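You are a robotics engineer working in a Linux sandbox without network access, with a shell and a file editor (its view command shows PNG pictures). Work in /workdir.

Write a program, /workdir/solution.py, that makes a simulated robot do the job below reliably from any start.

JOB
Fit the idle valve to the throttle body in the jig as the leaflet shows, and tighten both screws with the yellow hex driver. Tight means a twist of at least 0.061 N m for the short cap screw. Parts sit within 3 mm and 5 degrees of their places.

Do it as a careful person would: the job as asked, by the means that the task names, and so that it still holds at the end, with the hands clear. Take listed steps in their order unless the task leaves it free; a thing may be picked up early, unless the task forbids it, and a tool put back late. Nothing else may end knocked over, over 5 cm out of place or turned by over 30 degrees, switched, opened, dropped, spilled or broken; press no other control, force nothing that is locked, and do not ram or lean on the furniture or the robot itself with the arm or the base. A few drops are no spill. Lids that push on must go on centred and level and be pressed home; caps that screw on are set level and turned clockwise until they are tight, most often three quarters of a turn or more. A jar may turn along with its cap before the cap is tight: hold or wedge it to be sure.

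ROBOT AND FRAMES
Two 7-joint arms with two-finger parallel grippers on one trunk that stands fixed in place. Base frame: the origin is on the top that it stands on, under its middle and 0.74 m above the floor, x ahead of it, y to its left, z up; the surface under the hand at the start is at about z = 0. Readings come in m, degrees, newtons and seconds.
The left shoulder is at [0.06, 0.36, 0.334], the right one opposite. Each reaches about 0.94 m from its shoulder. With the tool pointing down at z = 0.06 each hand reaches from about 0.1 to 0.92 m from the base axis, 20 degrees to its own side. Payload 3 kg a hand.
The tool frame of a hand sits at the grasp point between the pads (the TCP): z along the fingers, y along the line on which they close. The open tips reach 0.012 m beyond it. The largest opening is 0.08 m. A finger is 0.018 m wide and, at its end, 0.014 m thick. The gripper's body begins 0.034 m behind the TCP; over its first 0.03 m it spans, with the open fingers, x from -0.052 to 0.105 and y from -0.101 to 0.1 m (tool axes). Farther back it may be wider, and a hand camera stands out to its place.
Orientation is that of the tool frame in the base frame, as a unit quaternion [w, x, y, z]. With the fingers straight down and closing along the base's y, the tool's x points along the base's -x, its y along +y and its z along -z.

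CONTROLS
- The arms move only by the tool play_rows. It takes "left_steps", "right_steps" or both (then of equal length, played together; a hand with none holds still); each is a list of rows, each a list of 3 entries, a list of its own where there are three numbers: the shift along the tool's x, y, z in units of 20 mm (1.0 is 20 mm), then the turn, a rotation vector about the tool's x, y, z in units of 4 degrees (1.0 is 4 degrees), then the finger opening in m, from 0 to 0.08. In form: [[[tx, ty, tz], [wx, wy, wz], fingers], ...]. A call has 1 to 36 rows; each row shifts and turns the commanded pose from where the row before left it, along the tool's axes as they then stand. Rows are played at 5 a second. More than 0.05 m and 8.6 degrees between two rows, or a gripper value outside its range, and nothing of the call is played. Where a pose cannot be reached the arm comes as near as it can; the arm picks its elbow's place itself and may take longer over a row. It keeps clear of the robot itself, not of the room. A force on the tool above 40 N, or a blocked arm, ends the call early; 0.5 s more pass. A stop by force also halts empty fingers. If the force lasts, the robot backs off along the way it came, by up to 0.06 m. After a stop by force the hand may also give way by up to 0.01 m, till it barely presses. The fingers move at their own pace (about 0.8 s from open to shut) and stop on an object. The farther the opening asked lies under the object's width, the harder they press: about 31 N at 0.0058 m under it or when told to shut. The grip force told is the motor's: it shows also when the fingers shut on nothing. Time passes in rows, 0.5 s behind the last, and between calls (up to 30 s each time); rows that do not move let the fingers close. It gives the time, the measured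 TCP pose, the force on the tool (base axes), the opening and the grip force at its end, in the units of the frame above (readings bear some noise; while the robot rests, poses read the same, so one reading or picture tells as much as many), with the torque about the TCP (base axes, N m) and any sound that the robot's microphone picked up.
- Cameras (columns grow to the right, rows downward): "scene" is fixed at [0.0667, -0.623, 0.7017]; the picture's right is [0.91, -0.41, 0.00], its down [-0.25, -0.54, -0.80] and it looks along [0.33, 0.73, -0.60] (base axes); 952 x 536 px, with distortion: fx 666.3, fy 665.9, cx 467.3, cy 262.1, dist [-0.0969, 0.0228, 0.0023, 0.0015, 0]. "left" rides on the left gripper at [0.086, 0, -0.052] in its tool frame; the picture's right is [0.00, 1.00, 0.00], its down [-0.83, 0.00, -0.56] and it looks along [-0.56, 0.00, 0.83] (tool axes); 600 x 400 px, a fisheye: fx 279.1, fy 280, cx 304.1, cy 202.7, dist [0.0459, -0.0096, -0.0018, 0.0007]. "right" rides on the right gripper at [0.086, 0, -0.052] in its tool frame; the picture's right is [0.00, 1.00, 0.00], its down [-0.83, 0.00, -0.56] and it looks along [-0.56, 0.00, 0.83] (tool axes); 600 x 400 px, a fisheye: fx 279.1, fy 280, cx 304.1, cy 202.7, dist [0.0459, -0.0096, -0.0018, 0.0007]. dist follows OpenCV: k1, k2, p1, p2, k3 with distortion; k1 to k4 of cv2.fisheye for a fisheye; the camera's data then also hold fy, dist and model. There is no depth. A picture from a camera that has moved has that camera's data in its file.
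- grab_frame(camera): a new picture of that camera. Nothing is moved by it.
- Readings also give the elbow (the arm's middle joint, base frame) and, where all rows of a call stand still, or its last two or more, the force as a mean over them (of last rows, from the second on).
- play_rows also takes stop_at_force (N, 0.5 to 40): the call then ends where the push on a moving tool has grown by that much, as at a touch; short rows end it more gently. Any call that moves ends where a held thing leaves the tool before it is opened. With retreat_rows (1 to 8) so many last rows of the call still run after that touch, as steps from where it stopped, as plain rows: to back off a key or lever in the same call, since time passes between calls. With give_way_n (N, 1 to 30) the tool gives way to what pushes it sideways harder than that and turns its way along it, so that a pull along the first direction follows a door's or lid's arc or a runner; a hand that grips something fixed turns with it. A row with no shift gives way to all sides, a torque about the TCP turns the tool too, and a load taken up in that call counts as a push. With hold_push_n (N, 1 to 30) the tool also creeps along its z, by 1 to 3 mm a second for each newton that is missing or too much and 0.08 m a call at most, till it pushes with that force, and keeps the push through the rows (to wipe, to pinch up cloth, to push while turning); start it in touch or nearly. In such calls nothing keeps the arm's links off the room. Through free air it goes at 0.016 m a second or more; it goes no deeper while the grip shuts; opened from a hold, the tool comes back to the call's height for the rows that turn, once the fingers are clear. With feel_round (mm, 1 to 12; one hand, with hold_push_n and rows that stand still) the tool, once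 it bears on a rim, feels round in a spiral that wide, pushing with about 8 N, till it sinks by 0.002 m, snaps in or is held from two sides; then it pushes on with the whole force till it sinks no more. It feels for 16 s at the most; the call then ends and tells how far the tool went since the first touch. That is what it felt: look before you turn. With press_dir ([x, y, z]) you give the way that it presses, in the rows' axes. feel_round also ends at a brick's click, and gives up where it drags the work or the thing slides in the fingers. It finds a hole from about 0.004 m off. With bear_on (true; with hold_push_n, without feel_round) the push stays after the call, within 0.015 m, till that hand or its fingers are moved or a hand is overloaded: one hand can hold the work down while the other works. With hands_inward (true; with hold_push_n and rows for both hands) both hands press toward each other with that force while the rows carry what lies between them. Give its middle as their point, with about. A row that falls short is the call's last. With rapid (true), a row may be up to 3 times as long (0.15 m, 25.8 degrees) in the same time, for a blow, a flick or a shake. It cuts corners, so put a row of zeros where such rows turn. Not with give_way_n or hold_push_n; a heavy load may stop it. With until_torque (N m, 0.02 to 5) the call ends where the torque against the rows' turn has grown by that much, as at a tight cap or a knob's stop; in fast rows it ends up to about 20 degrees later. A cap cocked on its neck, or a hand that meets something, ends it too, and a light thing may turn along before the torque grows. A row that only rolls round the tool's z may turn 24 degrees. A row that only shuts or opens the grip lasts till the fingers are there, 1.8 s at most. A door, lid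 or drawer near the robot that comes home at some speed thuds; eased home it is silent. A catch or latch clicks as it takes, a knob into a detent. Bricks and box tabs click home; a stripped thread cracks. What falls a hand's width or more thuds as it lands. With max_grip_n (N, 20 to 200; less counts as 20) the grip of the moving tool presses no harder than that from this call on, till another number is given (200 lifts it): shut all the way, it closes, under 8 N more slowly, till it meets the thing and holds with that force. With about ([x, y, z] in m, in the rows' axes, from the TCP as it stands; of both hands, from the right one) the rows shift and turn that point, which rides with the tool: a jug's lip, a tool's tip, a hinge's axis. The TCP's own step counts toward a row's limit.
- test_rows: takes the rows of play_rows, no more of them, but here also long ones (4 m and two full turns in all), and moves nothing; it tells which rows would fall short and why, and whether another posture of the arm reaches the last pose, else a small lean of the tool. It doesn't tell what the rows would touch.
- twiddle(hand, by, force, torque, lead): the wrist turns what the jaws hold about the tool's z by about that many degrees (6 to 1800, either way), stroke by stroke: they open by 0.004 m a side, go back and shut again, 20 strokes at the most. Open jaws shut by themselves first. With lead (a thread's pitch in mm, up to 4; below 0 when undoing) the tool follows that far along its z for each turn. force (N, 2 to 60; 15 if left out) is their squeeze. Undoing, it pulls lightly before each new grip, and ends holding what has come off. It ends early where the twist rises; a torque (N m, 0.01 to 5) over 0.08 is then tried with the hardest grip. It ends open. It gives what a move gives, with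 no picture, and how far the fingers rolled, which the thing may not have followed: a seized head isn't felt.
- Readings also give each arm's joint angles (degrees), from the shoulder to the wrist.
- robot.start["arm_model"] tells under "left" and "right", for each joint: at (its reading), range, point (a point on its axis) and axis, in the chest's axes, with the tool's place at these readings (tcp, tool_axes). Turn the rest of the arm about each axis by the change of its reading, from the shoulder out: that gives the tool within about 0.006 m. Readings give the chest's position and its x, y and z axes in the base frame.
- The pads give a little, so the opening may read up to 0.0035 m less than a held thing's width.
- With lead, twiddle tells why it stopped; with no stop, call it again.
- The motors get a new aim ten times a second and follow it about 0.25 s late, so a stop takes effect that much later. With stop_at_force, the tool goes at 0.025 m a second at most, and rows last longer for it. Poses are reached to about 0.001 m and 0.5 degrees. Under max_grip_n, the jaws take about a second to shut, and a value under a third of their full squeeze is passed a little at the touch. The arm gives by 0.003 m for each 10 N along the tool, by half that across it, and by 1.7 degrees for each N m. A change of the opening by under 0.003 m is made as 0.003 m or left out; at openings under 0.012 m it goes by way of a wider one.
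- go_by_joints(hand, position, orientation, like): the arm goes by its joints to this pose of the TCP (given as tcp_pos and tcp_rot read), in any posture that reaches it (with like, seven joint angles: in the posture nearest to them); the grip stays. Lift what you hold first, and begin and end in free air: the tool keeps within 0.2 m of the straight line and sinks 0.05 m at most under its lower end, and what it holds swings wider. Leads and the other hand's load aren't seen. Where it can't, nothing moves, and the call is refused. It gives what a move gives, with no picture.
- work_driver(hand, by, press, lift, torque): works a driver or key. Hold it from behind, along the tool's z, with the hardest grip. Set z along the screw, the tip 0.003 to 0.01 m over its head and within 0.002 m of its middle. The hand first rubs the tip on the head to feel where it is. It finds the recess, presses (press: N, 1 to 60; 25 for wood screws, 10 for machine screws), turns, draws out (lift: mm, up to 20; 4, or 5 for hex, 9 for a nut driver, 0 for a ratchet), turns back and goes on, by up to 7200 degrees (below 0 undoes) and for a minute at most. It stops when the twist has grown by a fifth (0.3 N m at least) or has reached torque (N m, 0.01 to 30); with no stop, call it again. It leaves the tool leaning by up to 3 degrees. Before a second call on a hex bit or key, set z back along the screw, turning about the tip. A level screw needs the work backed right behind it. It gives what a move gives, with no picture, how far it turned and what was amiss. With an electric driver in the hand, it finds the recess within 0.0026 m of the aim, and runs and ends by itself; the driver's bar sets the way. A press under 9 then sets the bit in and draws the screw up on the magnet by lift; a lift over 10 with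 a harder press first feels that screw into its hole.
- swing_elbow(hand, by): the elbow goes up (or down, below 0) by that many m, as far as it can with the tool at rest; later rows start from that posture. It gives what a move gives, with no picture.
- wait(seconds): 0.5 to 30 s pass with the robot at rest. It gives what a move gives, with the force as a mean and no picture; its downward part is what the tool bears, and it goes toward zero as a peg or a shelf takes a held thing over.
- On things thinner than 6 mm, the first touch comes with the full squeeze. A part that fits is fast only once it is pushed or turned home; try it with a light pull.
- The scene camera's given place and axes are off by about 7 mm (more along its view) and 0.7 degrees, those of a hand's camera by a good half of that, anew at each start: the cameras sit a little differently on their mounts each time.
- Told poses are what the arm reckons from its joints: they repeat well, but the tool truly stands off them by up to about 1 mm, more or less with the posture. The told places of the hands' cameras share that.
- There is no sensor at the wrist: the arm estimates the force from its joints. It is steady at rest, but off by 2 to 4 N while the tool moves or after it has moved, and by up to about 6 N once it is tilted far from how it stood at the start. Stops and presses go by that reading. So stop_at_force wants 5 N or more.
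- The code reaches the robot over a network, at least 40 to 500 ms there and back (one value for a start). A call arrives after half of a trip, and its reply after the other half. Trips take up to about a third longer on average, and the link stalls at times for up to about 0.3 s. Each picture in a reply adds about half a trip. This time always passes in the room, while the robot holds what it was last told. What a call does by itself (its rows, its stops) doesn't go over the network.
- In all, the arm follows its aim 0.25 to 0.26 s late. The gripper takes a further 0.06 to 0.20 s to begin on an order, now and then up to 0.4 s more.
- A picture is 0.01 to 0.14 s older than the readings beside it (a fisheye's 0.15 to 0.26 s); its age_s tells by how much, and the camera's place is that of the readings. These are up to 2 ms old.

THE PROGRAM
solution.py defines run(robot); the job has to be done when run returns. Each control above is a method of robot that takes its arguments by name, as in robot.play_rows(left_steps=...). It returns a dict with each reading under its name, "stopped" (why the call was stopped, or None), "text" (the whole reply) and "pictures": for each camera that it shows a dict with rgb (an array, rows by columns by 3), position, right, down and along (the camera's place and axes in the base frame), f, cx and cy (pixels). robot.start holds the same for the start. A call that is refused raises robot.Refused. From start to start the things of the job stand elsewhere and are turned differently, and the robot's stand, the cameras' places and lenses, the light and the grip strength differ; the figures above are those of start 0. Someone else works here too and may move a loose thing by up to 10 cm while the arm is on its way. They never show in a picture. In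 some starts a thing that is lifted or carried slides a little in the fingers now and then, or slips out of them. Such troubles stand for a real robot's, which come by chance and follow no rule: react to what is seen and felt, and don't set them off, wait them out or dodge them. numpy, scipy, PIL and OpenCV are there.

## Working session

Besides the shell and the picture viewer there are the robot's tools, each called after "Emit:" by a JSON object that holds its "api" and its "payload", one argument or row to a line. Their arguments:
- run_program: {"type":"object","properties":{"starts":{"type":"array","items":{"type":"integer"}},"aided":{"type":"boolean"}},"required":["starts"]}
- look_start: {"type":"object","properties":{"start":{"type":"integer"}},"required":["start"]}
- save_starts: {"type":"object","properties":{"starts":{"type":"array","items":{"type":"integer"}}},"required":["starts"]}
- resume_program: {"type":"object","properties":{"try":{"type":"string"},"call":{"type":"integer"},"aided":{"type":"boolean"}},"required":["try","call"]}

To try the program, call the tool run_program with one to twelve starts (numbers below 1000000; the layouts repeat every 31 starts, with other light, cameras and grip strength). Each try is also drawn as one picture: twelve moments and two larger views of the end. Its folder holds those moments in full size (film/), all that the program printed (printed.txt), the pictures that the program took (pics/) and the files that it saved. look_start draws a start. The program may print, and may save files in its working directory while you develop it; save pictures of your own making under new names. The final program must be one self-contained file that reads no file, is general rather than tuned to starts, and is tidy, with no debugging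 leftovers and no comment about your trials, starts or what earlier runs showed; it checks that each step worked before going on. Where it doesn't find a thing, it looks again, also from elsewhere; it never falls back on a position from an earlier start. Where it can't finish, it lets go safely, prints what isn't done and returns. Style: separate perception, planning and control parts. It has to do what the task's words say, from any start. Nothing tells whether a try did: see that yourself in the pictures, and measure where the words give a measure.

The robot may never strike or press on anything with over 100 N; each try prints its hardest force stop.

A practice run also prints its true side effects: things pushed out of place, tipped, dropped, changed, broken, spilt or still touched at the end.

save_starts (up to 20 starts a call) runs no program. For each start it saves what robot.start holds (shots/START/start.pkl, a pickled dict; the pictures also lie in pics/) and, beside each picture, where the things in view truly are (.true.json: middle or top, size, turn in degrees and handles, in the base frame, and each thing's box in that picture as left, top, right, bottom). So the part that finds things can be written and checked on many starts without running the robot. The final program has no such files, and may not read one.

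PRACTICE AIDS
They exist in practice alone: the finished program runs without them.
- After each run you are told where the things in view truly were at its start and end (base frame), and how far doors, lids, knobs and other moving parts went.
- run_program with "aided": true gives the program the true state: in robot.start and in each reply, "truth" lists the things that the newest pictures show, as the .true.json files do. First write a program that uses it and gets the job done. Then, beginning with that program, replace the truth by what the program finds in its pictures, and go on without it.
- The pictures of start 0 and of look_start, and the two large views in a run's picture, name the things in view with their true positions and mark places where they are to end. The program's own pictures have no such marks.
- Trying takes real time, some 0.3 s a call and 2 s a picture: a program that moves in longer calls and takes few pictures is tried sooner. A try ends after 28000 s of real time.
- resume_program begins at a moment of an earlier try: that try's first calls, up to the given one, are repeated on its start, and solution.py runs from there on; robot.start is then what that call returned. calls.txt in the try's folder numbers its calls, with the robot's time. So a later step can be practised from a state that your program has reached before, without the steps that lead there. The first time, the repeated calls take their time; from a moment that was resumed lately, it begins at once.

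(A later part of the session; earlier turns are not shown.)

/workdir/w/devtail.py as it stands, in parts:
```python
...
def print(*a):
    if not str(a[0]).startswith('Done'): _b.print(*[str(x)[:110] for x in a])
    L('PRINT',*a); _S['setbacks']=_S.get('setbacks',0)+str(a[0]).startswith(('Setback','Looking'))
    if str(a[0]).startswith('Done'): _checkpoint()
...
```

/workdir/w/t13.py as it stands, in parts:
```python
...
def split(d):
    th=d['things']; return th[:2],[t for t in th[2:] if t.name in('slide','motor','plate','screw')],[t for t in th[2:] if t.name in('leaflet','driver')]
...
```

```bash
cd /workdir; ls runs/061_start80 | head; head -60 runs/061_start80/printed.txt | cut -c1-200; head -5 runs/061_start80/calls.txt | cut -c1-200; wc -l runs/061_start80/calls.txt; cat w/trace.py
```

```text
calls.txt
film
film.png
pics
printed.txt
solution.py
Done: finding the jig.
Done: fitting the slide.
Looking for the motor again.
Done: fitting the motor.
Done: fitting the plate.
Looking for the plate again.
Moving the screw to the open table first.
The screw is not home in its seat.
Setback with the screw: no hand gets at it
Looking for the screw again.
Moving the screw to the open table first.
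Setback with the screw: the screw is no longer there
Looking for the screw again.
Moving the screw to the open table first.
Setback with the screw: the fingers met something on their way down
Moving the screw to the open table first.
Setback with the screw: the fingers met something on their way down
Moving the screw to the open table first.
Setback with the screw: the fingers met something on their way down
Moving the screw to the open table first.
Setback with the screw: the screw is no longer there
Looking for the screw again.
Moving the screw to the open table first.
Setback with the screw: the screw is no longer there
Looking for the screw again.
Moving the screw to the open table first.
Setback with the screw: the fingers met something on their way down
Moving the screw to the open table first.
Setback with the screw: the fingers met something on their way down
Moving the screw to the open table first.
Setback with the screw: the fingers met something on their way down
Moving the screw to the open table first.
Setback with the screw: the screw is no longer there
Looking for the screw again.
Moving the screw to the open table first.
Setback with the screw: the screw is no longer there
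Looking for the screw again.
Setback with the screw: the fingers met something on their way down
Setback with the screw: the screw is no longer there
Looking for the screw again.
Moving the screw to the open table first.
Setback with the screw: the fingers met something on their way down
Moving the screw to the open table first.
Setback with the screw: the fingers met something on their way down
Moving the screw to the open table first.
Setback with the screw: the fingers met something on their way down
Moving the screw to the open table first.
Setback with the screw: the screw is no longer there
Looking for the screw again.
Moving the screw to the open table first.
Setback with the screw: the screw is no longer there
Looking for the screw again.
Moving the screw to the open table first.
Setback with the screw: the fingers met something on their way down
Moving the screw to the open table first.
Setback with the screw: the fingers met something on their way down
Setback with the screw: the screw is no longer there
Looking for the screw again.
Setback with the screw: the screw is no longer there
Looking for the screw again.
1 2.3 s go_by_joints
2 4.5 s go_by_joints
3 6.8 s go_by_joints
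4 8.4 s go_by_joints
5 10.2 s go_by_joints
2214 runs/061_start80/calls.txt
# trace.py RUN from to : calls with tool poses of pictures
import sys,glob,json,os,numpy as np
run=sys.argv[1]; a,b=map(int,sys.argv[2:4])
for f in sorted(glob.glob(f'/workdir/runs/{run}/pics/*.json'),key=lambda f:int(os.path.basename(f).split('_')[0])):
    n=int(os.path.basename(f).split('_')[0])
    if a<=n<=b and 'true' not in f:
        j=json.load(open(f)); print(os.path.basename(f)[:-5],np.round(j['position'],3),np.round(j['along'],2),j.get('t',''))
```

```bash
cd /workdir; python3 w/trace.py 061_start80 0 520 | tail -75; cat w/cat.py | head -30
```

```text
128_left [0.362 0.076 0.146] [-0.66 -0.25 -0.71] 
133_left [0.244 0.281 0.412] [ 0.25  0.   -0.97] 
135_left [0.244 0.152 0.412] [ 0.08 -0.17 -0.98] 
137_left [0.244 0.032 0.412] [ 0.25  0.   -0.97] 
144_right [ 0.245 -0.39   0.41 ] [ 0.25  0.   -0.97] 
146_right [ 0.244 -0.27   0.41 ] [ 0.07  0.17 -0.98] 
148_right [ 0.245 -0.15   0.41 ] [ 0.24 -0.   -0.97] 
152_right [0.504 0.025 0.207] [-0.42  0.15 -0.9 ] 
159_left [0.372 0.17  0.21 ] [ 0.08 -0.44 -0.9 ] 
162_left [0.217 0.027 0.21 ] [ 0.46 -0.11 -0.88] 
164_left [ 0.356 -0.075  0.22 ] [ 0.2   0.13 -0.97] 
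168_left [0.133 0.064 0.131] [ 0.57  0.26 -0.78] 
170_left [0.257 0.064 0.131] [-0.7   0.02 -0.71] 
182_right [0.245 0.068 0.128] [-0.24  0.23 -0.94] 
196_right [0.377 0.086 0.065] [-0.23 -0.85  0.47] 
205_right [ 0.436 -0.038  0.207] [-0.56  0.58 -0.59] 
208_right [0.41  0.111 0.208] [-0.48 -0.65 -0.59] 
215_left [0.367 0.252 0.133] [-0.59 -0.34 -0.73] 
218_left [0.333 0.154 0.133] [-0.68  0.38 -0.63] 
229_right [0.292 0.147 0.134] [-0.01  0.38 -0.93] 
246_left [0.425 0.137 0.218] [-0.55 -0.46 -0.69] 
248_right [ 0.361 -0.05   0.239] [ 0.    0.38 -0.93] 
249_left [0.425 0.137 0.218] [-0.55 -0.46 -0.69] 
263_left [0.437 0.091 0.256] [-0.56 -0.58 -0.59] 
265_left [ 0.437 -0.038  0.256] [-0.68  0.4  -0.62] 
272_right [ 0.28  -0.08   0.118] [-0.67 -0.14 -0.73] 
275_right [ 0.245 -0.178  0.118] [-0.23  0.63 -0.74] 
280_right [ 0.204 -0.131  0.151] [-0.   -0.12 -0.99] 
301_left [0.447 0.075 0.206] [-0.61 -0.11 -0.79] 
303_right [ 0.416 -0.093  0.123] [-0.49  0.84 -0.24] 
304_left [0.447 0.075 0.206] [-0.61 -0.11 -0.79] 
316_left [0.41  0.113 0.256] [-0.28 -0.74 -0.62] 
318_left [ 0.436 -0.037  0.255] [-0.68  0.4  -0.62] 
320_left [0.263 0.212 0.412] [ 0.25 -0.   -0.97] 
322_left [0.263 0.082 0.412] [ 0.07 -0.18 -0.98] 
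324_left [ 0.264 -0.039  0.412] [ 0.25  0.   -0.97] 
331_right [ 0.263 -0.46   0.41 ] [ 0.24 -0.   -0.97] 
333_right [ 0.262 -0.34   0.41 ] [ 0.08  0.17 -0.98] 
335_right [ 0.263 -0.219  0.41 ] [ 0.25 -0.   -0.97] 
338_right [0.504 0.025 0.208] [-0.42  0.15 -0.9 ] 
345_left [0.373 0.17  0.21 ] [-0.03 -0.49 -0.87] 
348_left [0.218 0.028 0.21 ] [ 0.37 -0.18 -0.91] 
350_left [ 0.373 -0.116  0.21 ] [-0.22  0.27 -0.94] 
355_left [0.327 0.238 0.119] [-0.23 -0.63 -0.74] 
359_left [0.33  0.132 0.133] [-0.45  0.19 -0.87] 
370_right [0.295 0.087 0.117] [-0.04  0.43 -0.9 ] 
386_left [0.425 0.137 0.218] [-0.55 -0.46 -0.69] 
388_right [ 0.361 -0.05   0.239] [ 0.    0.37 -0.93] 
389_left [0.425 0.137 0.217] [-0.55 -0.46 -0.69] 
402_left [0.437 0.091 0.255] [-0.56 -0.58 -0.59] 
404_left [ 0.437 -0.037  0.256] [-0.68  0.39 -0.62] 
406_left [0.436 0.066 0.218] [-0.56 -0.58 -0.59] 
408_left [ 0.437 -0.061  0.218] [-0.68  0.39 -0.62] 
411_left [0.526 0.155 0.12 ] [-0.68 -0.17 -0.71] 
413_left [0.537 0.066 0.134] [-0.52  0.07 -0.85] 
419_left [0.412 0.1   0.103] [ 0.56 -0.1  -0.83] 
443_left [0.437 0.09  0.256] [-0.56 -0.58 -0.59] 
445_left [ 0.437 -0.038  0.256] [-0.68  0.4  -0.62] 
447_left [0.437 0.066 0.218] [-0.56 -0.58 -0.59] 
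449_left [ 0.438 -0.061  0.218] [-0.68  0.39 -0.62] 
457_left [0.436 0.092 0.256] [-0.56 -0.58 -0.59] 
459_left [ 0.437 -0.036  0.256] [-0.68  0.39 -0.62] 
461_left [0.437 0.067 0.218] [-0.56 -0.58 -0.59] 
463_left [ 0.437 -0.061  0.218] [-0.68  0.39 -0.62] 
469_left [0.547 0.486 0.12 ] [ 0.22 -0.65 -0.72] 
471_left [0.479 0.407 0.12 ] [ 0.71 -0.   -0.71] 
475_left [0.466 0.421 0.107] [ 0.55 -0.08 -0.83] 
495_right [0.481 0.006 0.178] [-0.98  0.21  0.01] 
497_left [0.374 0.1   0.235] [-0.2  -0.74 -0.64] 
498_right [0.481 0.005 0.178] [-0.98  0.21  0.01] 
510_left [0.437 0.09  0.255] [-0.56 -0.58 -0.59] 
512_left [ 0.437 -0.038  0.256] [-0.68  0.4  -0.62] 
515_left [0.437 0.066 0.218] [-0.56 -0.58 -0.59] 
517_left [ 0.438 -0.061  0.218] [-0.68  0.4  -0.62] 
520_left [0.41  0.137 0.217] [-0.28 -0.74 -0.62] 
import sys,cv2,glob,numpy as np
run=sys.argv[1]; ims=[]
for n in sys.argv[2:]:
    for f in sorted(glob.glob(f'/workdir/runs/{run}/d{n}*.jpg')):
        im=cv2.imread(f); ims+=[im[:,k:k+300] for k in range(0,im.shape[1],300)]
w=min(len(ims),5 if len(ims) in (5,9,10) or len(ims)>12 else 4)
while len(ims)%w: ims.append(0*ims[0])
cv2.imwrite('/workdir/w/a.jpg',np.vstack([np.hstack(ims[i:i+w]) for i in range(0,len(ims),w)]),[1,90])
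```

```bash
cd /workdir; cat > w/pc.py <<'EOF'
# pc.py RUN n n n ... : contact sheet of the program's pictures
import sys,cv2,glob,numpy as np
run=sys.argv[1]; ims=[]
for n in sys.argv[2:]:
    for f in glob.glob(f'/workdir/runs/{run}/pics/{int(n):03d}_*.png'):
        im=cv2.imread(f)
        if im.shape[1]!=600: im=cv2.resize(im,(600,400))
        cv2.putText(im,f.split('/')[-1][:-4],(5,20),0,0.6,(0,0,255),2); ims.append(im)
w=min(len(ims),3)
while len(ims)%w: ims.append(0*ims[0])
cv2.imwrite('/workdir/w/a.jpg',np.vstack([np.hstack(ims[i:i+w]) for i in range(0,len(ims),w)]),[1,88])
EOF
python3 w/pc.py 061_start80 205 246 248 263 265 301 303 316 318
```

```text
(no output)
```

View /workdir/w/a.jpg

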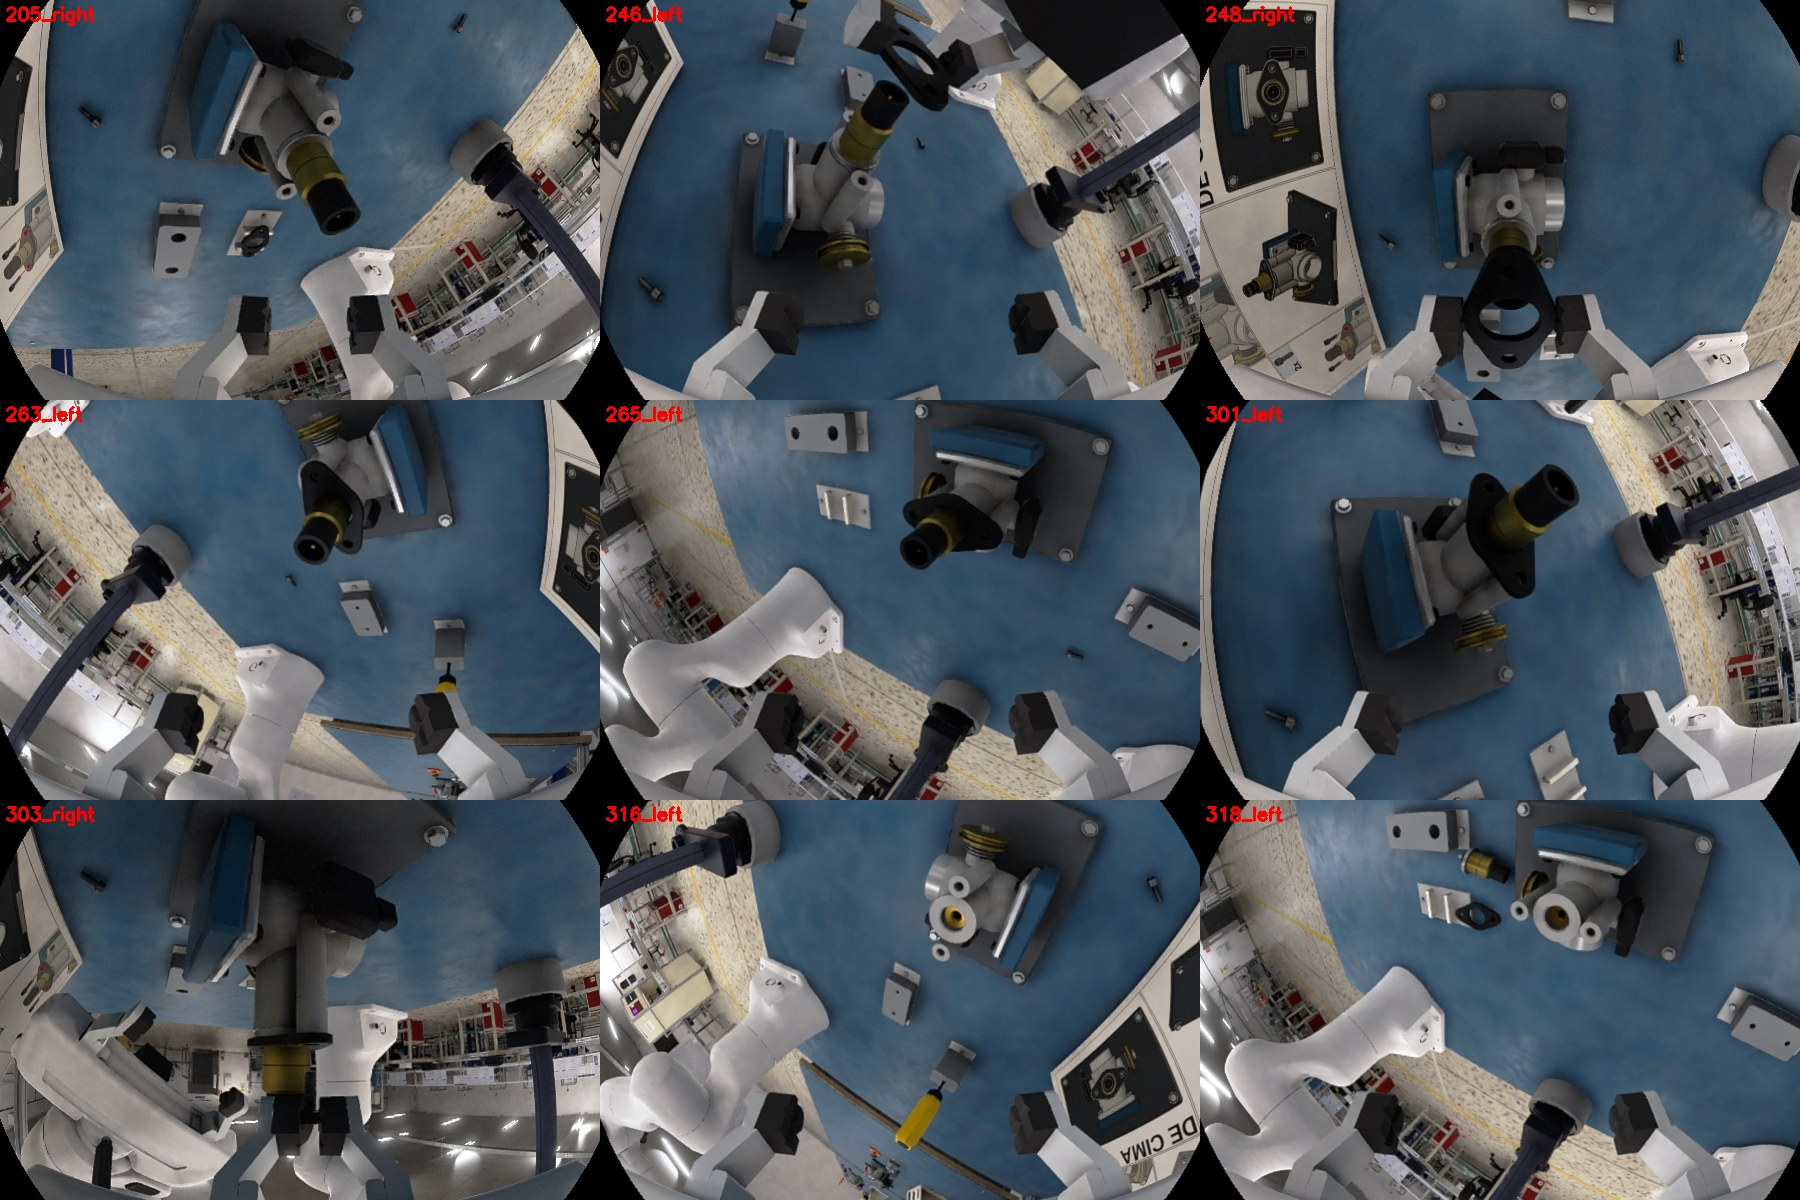

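```bash
cd /workdir; grep -n "" runs/061_start80/calls.txt | sed -n 235,282p | cut -d: -f2- | cut -c1-220; python3 w/pc.py 061_start80 303 304; cat runs/061_start80/pics/303_right.json | head -c 900
```

```text
235 514.4 s grab_frame
236 517.1 s go_by_joints
237 518.4 s go_by_joints
238 518.6 s grab_frame
239 527.3 s play_rows
240 529.5 s go_by_joints
241 533.4 s play_rows
242 533.6 s grab_frame
243 534.8 s play_rows
244 536.9 s play_rows
245 539.0 s play_rows
246 540.2 s play_rows
247 541.7 s play_rows
248 543.4 s play_rows
249 545.2 s play_rows
250 546.8 s go_by_joints
251 548.1 s go_by_joints
252 549.4 s go_by_joints
253 551.5 s go_by_joints
254 552.8 s go_by_joints
255 554.0 s go_by_joints
256 555.1 s go_by_joints
257 556.2 s go_by_joints
258 559.9 s go_by_joints
259 561.6 s go_by_joints
260 563.3 s go_by_joints
261 564.5 s wait
262 564.7 s grab_frame
263 567.9 s play_rows
264 568.0 s grab_frame
265 568.3 s grab_frame
266 571.1 s play_rows
267 572.6 s play_rows
268 575.7 s play_rows
269 577.2 s play_rows
270 578.9 s play_rows
271 580.6 s play_rows
272 582.8 s go_by_joints
273 585.2 s go_by_joints
274 587.0 s go_by_joints
275 590.9 s go_by_joints
276 591.1 s grab_frame
277 593.8 s go_by_joints
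278 594.0 s grab_frame
279 600.7 s go_by_joints
280 600.9 s grab_frame
281 602.9 s go_by_joints
282 603.1 s grab_frame
{"position": [0.4164, -0.0933, 0.1232], "right": [-0.8649, -0.5019, 0.0012], "down": [-0.119, 0.2075, 0.971], "along": [-0.4876, 0.8397, -0.2392], "f": 279.1, "cx": 304.1, "cy": 202.7, "fy": 280.0, "dist": [0.0459, -0.0096, -0.0018, 0.0007], "model": "fisheye", "age_s": 0.202}
```

View /workdir/w/a.jpg

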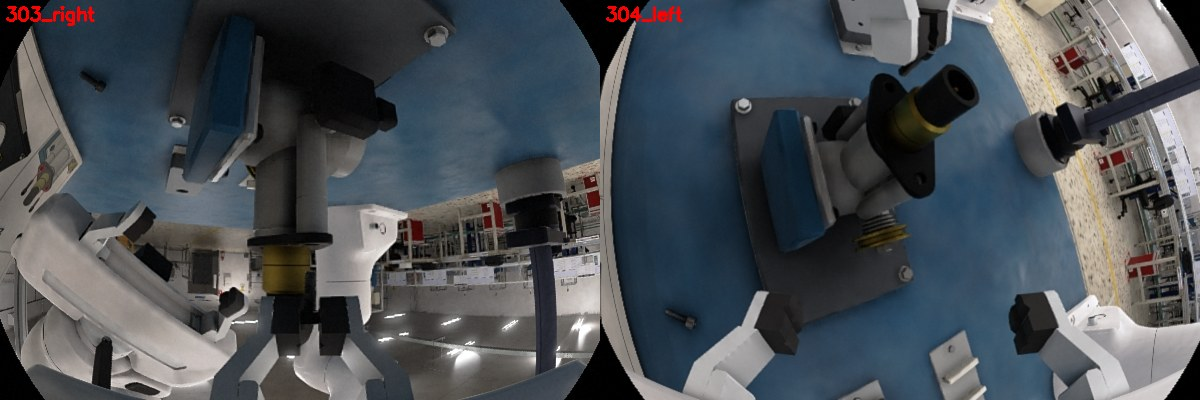

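```bash
cd /workdir; cat > w/peek.py <<'EOF'
def run(robot):
    for k,v in robot.start.items():
        if k not in ("pictures","arm_model","text","truth"): print(k,v)
    for cam in ("left","right","scene"):
        r=robot.grab_frame(camera=cam)
    for t in r.get("truth",[]): print(t)
EOF
cp w/peek.py solution.py
```

```text
(no output)
```

Emit:
{"api": "resume_program", "payload": {
  "try": "061_start80",
  "call": 269
}}

```text
start 80: the program ran to its end; ended at 578 s after 3 calls; force stops 0; side effects: idle screw2 on the floor; picture: runs/062_start80/film.png
truly, at the start (base frame, m): valve slide middle [0.229, 0.13, 0.012], turned -56.0 degrees; stepper motor middle [0.285, 0.047, 0.03], turned 52.0 degrees; retaining plate middle [0.291, 0.223, 0.016], turned -90.0 degrees; short cap screw middle [0.484, 0.083, 0.003], turned -102.0 degrees; short cap screw middle [0.202, -0.109, 0.003], turned -157.0 degrees; small hex driver middle [0.4, -0.235, 0.08], turned -90.0 degrees; idle valve leaflet middle [0.616, 0.049, 0.133], turned -92.0 degrees
truly, at the end (base frame, m): valve slide middle [0.36, 0.025, 0.082], turned -97.0 degrees; stepper motor middle [0.355, 0.149, 0.013], turned -20.0 degrees; retaining plate middle [0.286, 0.166, 0.004], turned 96.0 degrees; short cap screw middle [0.484, 0.083, 0.003], turned -102.0 degrees; idle valve leaflet middle [0.616, 0.049, 0.133], turned -92.0 degrees
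stopped None
t 577.2
left_tcp_pos [0.3981, 0.1042, 0.1213]
left_tcp_rot [-0.498, -0.594, 0.631, -0.028]
left_contact_force [1.4, 0.6, 0.5]
left_mean force [1.42, 0.54, 0.54]
left_wrist_torque [-0.2, 0.05, -0.25]
left_finger_gap 0.08
left_grip_force 0.2
left_joint angles [9.9, 20.0, 7.9, 134.4, 52.5, 71.5, 65.7]
left_elbow [0.24, 0.317, 0.603]
right_tcp_pos [0.3625, -0.0032, 0.1255]
right_tcp_rot [-0.122, 0.841, -0.484, -0.208]
right_contact_force [0.5, -2.6, -0.5]
right_mean force [0.97, -2.55, -0.23]
right_wrist_torque [0.09, 0.07, -0.12]
right_finger_gap 0.0164
right_grip_force 0.0
right_joint angles [38.6, 8.9, 7.3, 143.6, 55.5, 31.6, -123.6]
right_elbow [0.1551, -0.271, 0.6331]
right joints allow a turn about the tool's z of [240.0, -80.0]
chest position [-0.0001, 0.0002, 0.3341]
chest axes [[1.0, 0.0, 0.0], [0.0, 1.0, 0.0], [0.0, 0.0, 1.0]]
heard thud, thud
```

Emit:
{"api": "resume_program", "payload": {
  "try": "061_start80",
  "call": 268
}}

```text
start 80: the program ran to its end; ended at 577 s after 3 calls; force stops 0; side effects: idle screw2 is still touched; picture: runs/063_start80/film.png
truly, at the start (base frame, m): valve slide middle [0.229, 0.13, 0.012], turned -56.0 degrees; stepper motor middle [0.285, 0.047, 0.03], turned 52.0 degrees; retaining plate middle [0.291, 0.223, 0.016], turned -90.0 degrees; short cap screw middle [0.484, 0.083, 0.003], turned -102.0 degrees; short cap screw middle [0.202, -0.109, 0.003], turned -157.0 degrees; small hex driver middle [0.4, -0.235, 0.08], turned -90.0 degrees; idle valve leaflet middle [0.616, 0.049, 0.133], turned -92.0 degrees
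truly, at the end (base frame, m): stepper motor middle [0.36, 0.025, 0.117], turned 142.0 degrees; retaining plate middle [0.36, 0.026, 0.107], turned -90.0 degrees; short cap screw middle [0.484, 0.083, 0.003], turned -102.0 degrees; short cap screw middle [0.359, 0.003, 0.111], turned -77.0 degrees; idle valve leaflet middle [0.616, 0.049, 0.133], turned -92.0 degrees
stopped None
t 575.7
left_tcp_pos [0.3981, 0.1042, 0.1213]
left_tcp_rot [-0.498, -0.594, 0.631, -0.028]
left_contact_force [1.4, 0.5, 0.6]
left_wrist_torque [-0.19, 0.04, -0.25]
left_finger_gap 0.08
left_grip_force 0.0
left_joint angles [9.9, 20.0, 7.9, 134.4, 52.5, 71.5, 65.7]
left_elbow [0.2399, 0.3171, 0.6028]
right_tcp_pos [0.3626, -0.0032, 0.1257]
right_tcp_rot [-0.122, 0.841, -0.485, -0.208]
right_contact_force [1.8, -1.5, 0.6]
right_wrist_torque [-0.06, 0.12, -0.06]
right_finger_gap 0.007
right_grip_force 22.3
right_joint angles [38.6, 8.9, 7.3, 143.6, 55.5, 31.6, -123.6]
right_elbow [0.1549, -0.2709, 0.6331]
right joints allow a turn about the tool's z of [240.0, -80.0]
chest position [-0.0001, 0.0002, 0.3341]
chest axes [[1.0, 0.0, 0.0], [0.0, 1.0, 0.0], [0.0, 0.0, 1.0]]
```

```bash
cd /workdir; ls runs/063_start80/pics runs/062_start80/pics | tail -20; python3 - <<'EOF'
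import cv2,glob,numpy as np
ims=[]
for r in ('063','062'):
    for cam in ('left','right'):
        f=sorted(glob.glob(f'/workdir/runs/{r}_start80/pics/*_{cam}.png'))[-1]
        im=cv2.imread(f); ims.append(cv2.resize(im,None,fx=1.5,fy=1.5,interpolation=cv2.INTER_CUBIC))
im=np.vstack([np.hstack(ims[:2]),np.hstack(ims[2:])])
cv2.imwrite('/workdir/w/a.jpg',np.clip(255*(im/255.)**0.7,0,255).astype('uint8'))
EOF
```

```text
runs/062_start80/pics:
310_left.json
310_left.png
311_right.json
311_right.png
312_scene.json
312_scene.png

runs/063_start80/pics:
309_left.json
309_left.png
310_right.json
310_right.png
311_scene.json
311_scene.png
```

View /workdir/w/a.jpg

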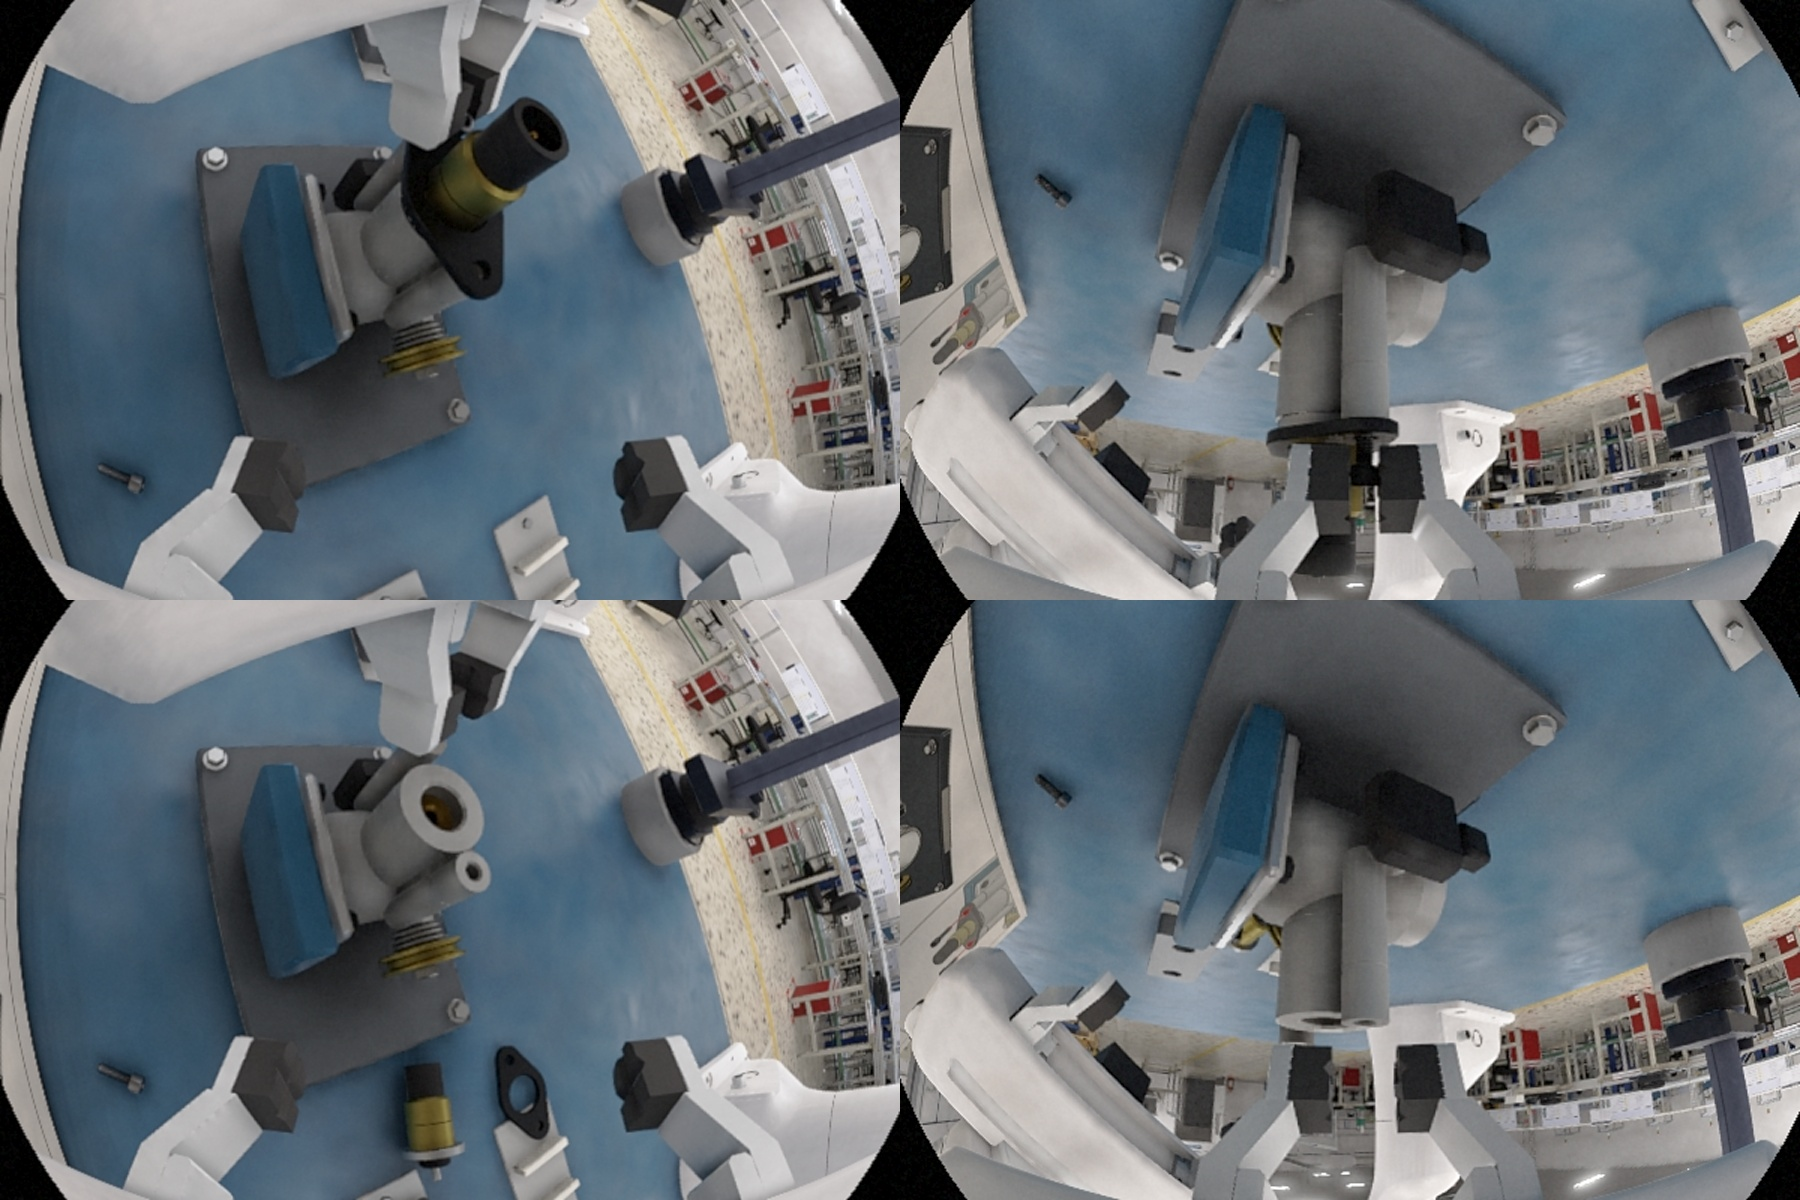

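Emit:
{"api": "resume_program", "payload": {
  "try": "061_start80",
  "call": 268,
  "aided": true
}}

```text
start 80: the program ran to its end; ended at 577 s after 3 calls; force stops 0; side effects: idle screw2 is still touched; picture: runs/064_start80/film.png
truly, at the start (base frame, m): valve slide middle [0.229, 0.13, 0.012], turned -56.0 degrees; stepper motor middle [0.285, 0.047, 0.03], turned 52.0 degrees; retaining plate middle [0.291, 0.223, 0.016], turned -90.0 degrees; short cap screw middle [0.484, 0.083, 0.003], turned -102.0 degrees; short cap screw middle [0.202, -0.109, 0.003], turned -157.0 degrees; small hex driver middle [0.4, -0.235, 0.08], turned -90.0 degrees; idle valve leaflet middle [0.616, 0.049, 0.133], turned -92.0 degrees
truly, at the end (base frame, m): stepper motor middle [0.36, 0.025, 0.117], turned 142.0 degrees; retaining plate middle [0.36, 0.026, 0.107], turned -90.0 degrees; short cap screw middle [0.484, 0.083, 0.003], turned -102.0 degrees; short cap screw middle [0.359, 0.003, 0.111], turned -77.0 degrees; idle valve leaflet middle [0.616, 0.049, 0.133], turned -92.0 degrees
stopped None
t 575.7
left_tcp_pos [0.3981, 0.1042, 0.1213]
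left_tcp_rot [-0.498, -0.594, 0.631, -0.028]
left_contact_force [1.4, 0.5, 0.6]
left_wrist_torque [-0.19, 0.04, -0.25]
left_finger_gap 0.08
left_grip_force 0.0
left_joint angles [9.9, 20.0, 7.9, 134.4, 52.5, 71.5, 65.7]
left_elbow [0.2399, 0.3171, 0.6028]
right_tcp_pos [0.3626, -0.0032, 0.1257]
right_tcp_rot [-0.122, 0.841, -0.485, -0.208]
right_contact_force [1.8, -1.5, 0.6]
right_wrist_torque [-0.06, 0.12, -0.06]
right_finger_gap 0.007
right_grip_force 22.3
right_joint angles [38.6, 8.9, 7.3, 143.6, 55.5, 31.6, -123.6]
right_elbow [0.1549, -0.2709, 0.6331]
right joints allow a turn about the tool's z of [240.0, -80.0]
chest position [-0.0001, 0.0002, 0.3341]
chest axes [[1.0, 0.0, 0.0], [0.0, 1.0, 0.0], [0.0, 0.0, 1.0]]
{'name': 'stepper motor', 'centre': [0.36, 0.025, 0.117], 'size': [0.031, 0.031, 0.06], 'yaw': 142.0, 'tilt': 0, 'foot_top_z': [0.087, 0.147]}
{'name': 'retaining plate', 'centre': [0.36, 0.026, 0.107], 'size': [0.066, 0.037, 0.004], 'yaw': -90.0, 'tilt': 0, 'foot_top_z': [0.105, 0.109]}
{'name': 'short cap screw', 'centre': [0.484, 0.083, 0.003], 'size': [0.008, 0.008, 0.021], 'yaw': -102.0, 'tilt': 84, 'foot_top_z': [-0.003, 0.01]}
{'name': 'short cap screw', 'centre': [0.359, 0.003, 0.111], 'size': [0.008, 0.008, 0.021], 'yaw': -77.0, 'tilt': 13, 'foot_top_z': [0.1, 0.122]}
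{'name': 'idle valve leaflet', 'centre': [0.616, 0.049, 0.133], 'size': [0.42, 0.193, 0.265], 'yaw': -92.0, 'tilt': 0, 'foot_top_z': [0.0, 0.265]}
```

```bash
cd /workdir; cat src/b_models.py
```

```text
# ======================================================================================
# Models: the parts, the fixtures and the hand. Solids with a colour are looked for in
# pictures; those without one are only kept clear of.
# ======================================================================================

def lozenge():
    points = np.vstack([circle(18.5, corners=64), circle(9, 24), circle(9, -24)]).astype(np.float32)
    return cv2.convexHull(points)[:, 0]


# Each part has its origin at its lower end and its z upward, as it stands when fitted.
SLIDE = Thing("slide", [rod(8, (0, 23.8), "brass"), hole(3, (0, 0, 23.8))], 1.5 * MM)
MOTOR = Thing("motor", [rod(1.6, (0, 8.5), "any"), rod(7.6, (8.5, 14.4), "black"), rod(15.4, (14.4, 18.3), "any"),
                        rod(11.4, (18.3, 41.8), "brass"), rod(9.4, (41.8, 60), "black")], 2 * MM)
PLATE = Thing("plate", [Solid(lozenge(), 0, 4 * MM, "black"), hole(11.8, (0, 0, 4), "any"),
                        hole(2.7, (24, 0, 4), "any"), hole(2.7, (-24, 0, 4), "any")], 2 * MM)
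SCREW = Thing("screw", [rod(2.45, (0, 15.8), "steel"), rod(4.1, (15.8, 20.8), "any"),
                        hole(2.3, (0, 0, 20.8), "any")], 1.2 * MM)
DRIVER = Thing("driver", [rod(2.1, (0, 66), "black"), rod(8, (66, 78), "any"), rod(12, (78, 85), None, corners=6),
                          rod(15.5, (85, 147), "brass", corners=6), rod(11, (147, 151.9), None, corners=6),
                          hole(8.5, (0, 0, 152), "black")], 3 * MM)

# How a loose part may rest (degrees by which its axis leans), and the colour that gives it away.
RESTS = {"slide": (0, 90, 180), "motor": (0, 99, 180), "plate": (0,), "screw": (84, 180), "driver": (90,)}
SPINS = {"plate": range(-88, 89, 4), "driver": range(-28, 29, 7)}     # in which a seated part looks different
TELLTALE = {"slide": "brass", "motor": "brass", "plate": "black", "screw": "steel", "driver": "brass"}


@dataclass(frozen=True)
class Neck:
    """A stretch by which a part can be held. Heights are in mm along the part's own z."""
    width: float
    span: tuple
    bare: tuple                         # the pads keep above the first height, and better above the second
    top: float                          # the palm keeps above this height
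    spins: range = range(0, 360, 15)    # about its z, which put its y on the line that the pads close on
    leans: tuple = range(-84, 85, 14)   # of the fingers against its z
    slack: float = 2.8                  # how much less than its width the opening may read


NECKS = {
    "slide": [Neck(16, (0, 23.8), (8, 13), 23.8, leans=(-84, -70, -56, -28, -14, 0, 14, 28, 56, 70, 84))],
    "motor": [Neck(18.8, (41.8, 60), (43, 44), 60), Neck(22.8, (18.3, 41.8), (20, 22), 60)],
    "plate": [Neck(37, (0, 4), (-2.5, -2), 42, range(0, 360, 180), range(-12, 13, 6))],
    "screw": [Neck(8.2, (15.8, 20.8), (6, 11), 20.8)],
    "driver": [Neck(31, (90, 145), (86, 87), 152, slack=7)],
}
OVERTURNING = {     # by which a part that stands on its head can be tipped onto its side
    "slide": [Neck(16, (0, 23.8), (-20, -19), 23.8, leans=range(150, 211, 10))],
    "motor": [Neck(22.8, (18.3, 41.8), (20, 22), 60, leans=range(150, 211, 10))],
    "screw": [Neck(8.2, (15.8, 20.8), (-20, -19), 20.8, leans=range(150, 211, 10))],
}
WORKING_GRIP = Neck(27, (113, 132), (86, 87), 152, range(0, 360, 60), range(1))

# The fixtures are bolted down in one pattern. Its origin lies on the table, under the valve's bore.
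BOSS_TOP, POST_TOP, POST_Y = 101.5, 105.4, 24.1     # mm
PLATE_TOP, STAND_TOP, HEAD_HEIGHT = (POST_TOP + 4) * MM, 50 * MM, 5 * MM
STAND = shift(np.array([40, -260, 4]) * MM) @ turn(Z, 90)   # the driver's pose in its stand
JIG = Thing("jig", [
    box((-50.3, 63.7), (-85, 85), (0, 12), "base"),
    *[rod(6.4, (12, 13), "metal", (x, y, 0)) for x in (-41, 56) for y in (-76.2, 76.2)],
    *[rod(5, (13, 18), None, (x, y, 0), corners=8) for x in (-41, 56) for y in (-76.2, 76.2)],
    box((34, 49), (-35, 35), (12, 72), "any"),
    box((27, 34), (-31, 31), (16, 74)),
    rod(24, (-25, 27), None, (0, 0, 46), X, 16), rod(20, (-41, -25), None, (0, 0, 46), X, 16),
    rod(9, (-31, 39), None, (-10, 0, 46), Y, 12), rod(18.5, (39, 47), None, (-10, 0, 46), Y, 16),
    rod(5, (47, 51), None, (-10, 0, 46), Y, 8),
    box((-26.5, 6.5), (-47, -30), (30.5, 61.5)), box((-40, -26), (-43, -31), (39, 52)),
    rod(16.1, (62, BOSS_TOP), "metal"), hole(8.2, (0, 0, BOSS_TOP)),
    *[rod(6.6, (50, POST_TOP), "metal", (0, y, 0)) for y in (-POST_Y, POST_Y)],
    *[hole(2.45, (0, y, POST_TOP)) for y in (-POST_Y, POST_Y)],
], 2.5 * MM)
HOLDERS = Thing("holders", [
    box((7, 53), (148, 292), (0, 3), "metal"), box((7, 53), (164.5, 275.5), (3, 21), "metal"),
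    hole(8.3, (30, 185, 21)), hole(8.3, (30, 255, 21)),
    box((-94, -46), (152, 248), (0, 3), "metal"),
    box((-90, -50), (181, 186), (3, 14), "metal"), box((-90, -50), (214, 219), (3, 14), "metal"),
    box((-90, -50), (-252, -148), (0, 3), "metal"), box((-90, -50), (-236.5, -163.5), (3, 20), "metal"),
    hole(2.8, (-70, -222, 20)), hole(2.8, (-70, -178, 20)),
    box((20, 60), (-291, -229), (0, 3), "metal"), box((20, 60), (-275, -245), (3, 50), "metal"),
    hole(2.8, (40, -260, 50)),
    *[rod(4.2, (3, 6.5), None, (x, y, 0), corners=8) for x, ys in (
        (30, (156, 284)), (-70, (160, 240, -156, -244)), (40, (-237, -283))) for y in ys],
])

# The leaflet leans back along its x from its lower edge, whose middle is its origin.
LEAFLET = Thing("leaflet", [
    Solid(np.array([(0, 0), (3, 0), (152, 265), (149, 265)]) * MM, -210 * MM, 210 * MM, "any", turn(X, 90)),
    Solid(np.array([(1, 0), (193, 0), (153, 264), (150, 264)]) * MM, -128 * MM, 128 * MM, None, turn(X, 90)),
    box((2, 193), (-209, 209), (0, 2.5), "base"),
], 8 * MM)
TABLE = Thing("table", [box((-1500, 1500), (-1500, 1500), (-300, 0))])
TABLE_TINT = np.array([0.64, 1, 1.27])
TABLE_REACH = (0.36, 0.61)      # from the bore, to within a little of the table's edges
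CARRY_ZONE = Thing("zone", [box((-270, 310), (-510, 510), (-100, 320))])    # a part that falls here stays on the table
NEAR_EDGE = 0.01                # parts are looked for ahead of this x
GANTRY = Thing("gantry", [box((385, 900), (-1500, 1500), (0, 1500))])     # the posts and the sign on its far edge
MAST = Thing("mast", [rod(51, (0, 48), corners=16), rod(44, (48, 87), corners=12),
                      box((-102, 73), (-30, 30), (86, 110)),
                      rod(32, (110, 400), corners=12), rod(50, (400, 1000), corners=12)])
UNSEEN = Thing("unseen", [box((100, 1000), (-900, 900), (0, 275)), box((640, 1000), (-1500, 1500), (0, 1500))])
UNSEEN_PARTS = Thing("unseen", [box((100, 1000), (-900, 900), (0, 75))])

SIDES = ("left", "right")
CAMERA = aligned(np.array([-0.5627, 0, 0.8266]), (0.086, 0, -0.052), Y)
WIDE_OPEN = 0.08
PAD = np.array([[x, 0, z] for x in (-9, 9) for z in (-7, 12)]) * MM
PALM = Thing("palm", [
    box((-22, 22), (-101, 101), (-60, -34)), box((-32, 32), (-101, 101), (-100, -55)),
    box((-52, -22), (-17, 17), (-85, -42)), box((67, 105), (-15, 15), (-81, -48)),
    box((30, 80), (-10, 10), (-105, -65)), rod(45, (-160, -100), corners=12),
    rod(30, (-147, -103), at=(42, 42, 0), corners=12),
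])


@functools.lru_cache(maxsize=None)
def fingers(opening):
    half = max(opening / 2 / MM, 0.01)
    return Thing("fingers", [solid for way in (-1, 1) for solid in (
        box((-9, 9), (way * half, way * (half + 14)), (-7, 12)),
        box((-10.5, 10.5), (way * (half + 4), way * (half + 19)), (-15, -7)),
        box((-10.5, 10.5), (way * (half + 4), way * (half + 26)), (-34, -15)))])


def limb(start, end, radius):
    """A stretch of an arm, with some room to spare at both ends."""
    length = np.linalg.norm(end - start)
    return Solid(circle(radius / MM, corners=12), -0.7 * radius, length + 0.7 * radius, None,
                 aligned(end - start, start))
```

Emit:
{"api": "resume_program", "payload": {
  "try": "061_start80",
  "call": 266,
  "aided": true
}}

```text
start 80: the program ran to its end; ended at 572 s after 3 calls; force stops 0; side effects: idle screw2 is still touched; picture: runs/065_start80/film.png
truly, at the start (base frame, m): valve slide middle [0.229, 0.13, 0.012], turned -56.0 degrees; stepper motor middle [0.285, 0.047, 0.03], turned 52.0 degrees; retaining plate middle [0.291, 0.223, 0.016], turned -90.0 degrees; short cap screw middle [0.484, 0.083, 0.003], turned -102.0 degrees; short cap screw middle [0.202, -0.109, 0.003], turned -157.0 degrees; small hex driver middle [0.4, -0.235, 0.08], turned -90.0 degrees; idle valve leaflet middle [0.616, 0.049, 0.133], turned -92.0 degrees
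truly, at the end (base frame, m): stepper motor middle [0.36, 0.025, 0.117], turned 143.0 degrees; retaining plate middle [0.36, 0.025, 0.107], turned -89.0 degrees; short cap screw middle [0.484, 0.083, 0.003], turned -102.0 degrees; short cap screw middle [0.36, 0.003, 0.13], turned -76.0 degrees; idle valve leaflet middle [0.616, 0.049, 0.133], turned -92.0 degrees
stopped None
t 571.1
left_tcp_pos [0.3981, 0.1042, 0.1213]
left_tcp_rot [-0.498, -0.594, 0.631, -0.028]
left_contact_force [1.4, 0.5, 0.5]
left_wrist_torque [-0.19, 0.05, -0.25]
left_finger_gap 0.08
left_grip_force 0.0
left_joint angles [9.9, 20.0, 7.9, 134.4, 52.5, 71.5, 65.7]
left_elbow [0.2399, 0.3171, 0.6028]
right_tcp_pos [0.3631, -0.0026, 0.1449]
right_tcp_rot [-0.122, 0.841, -0.485, -0.208]
right_contact_force [1.1, -2.0, -0.1]
right_wrist_torque [0.05, 0.08, -0.22]
right_finger_gap 0.0074
right_grip_force 22.3
right_joint angles [38.8, 6.0, 6.7, 144.1, 52.8, 33.5, -120.5]
right_elbow [0.1429, -0.2809, 0.6401]
right joints allow a turn about the tool's z of [240.0, -90.0]
chest position [-0.0001, 0.0002, 0.3341]
chest axes [[1.0, 0.0, 0.0], [0.0, 1.0, 0.0], [0.0, 0.0, 1.0]]
{'name': 'stepper motor', 'centre': [0.36, 0.025, 0.117], 'size': [0.031, 0.031, 0.06], 'yaw': 143.0, 'tilt': 0, 'foot_top_z': [0.087, 0.147]}
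{'name': 'retaining plate', 'centre': [0.36, 0.025, 0.107], 'size': [0.066, 0.037, 0.004], 'yaw': -89.0, 'tilt': 0, 'foot_top_z': [0.105, 0.109]}
{'name': 'short cap screw', 'centre': [0.484, 0.083, 0.003], 'size': [0.008, 0.008, 0.021], 'yaw': -102.0, 'tilt': 84, 'foot_top_z': [-0.003, 0.01]}
{'name': 'short cap screw', 'centre': [0.36, 0.003, 0.13], 'size': [0.008, 0.008, 0.021], 'yaw': -76.0, 'tilt': 15, 'foot_top_z': [0.119, 0.142]}
{'name': 'idle valve leaflet', 'centre': [0.616, 0.049, 0.133], 'size': [0.42, 0.193, 0.265], 'yaw': -92.0, 'tilt': 0, 'foot_top_z': [0.0, 0.265]}
```

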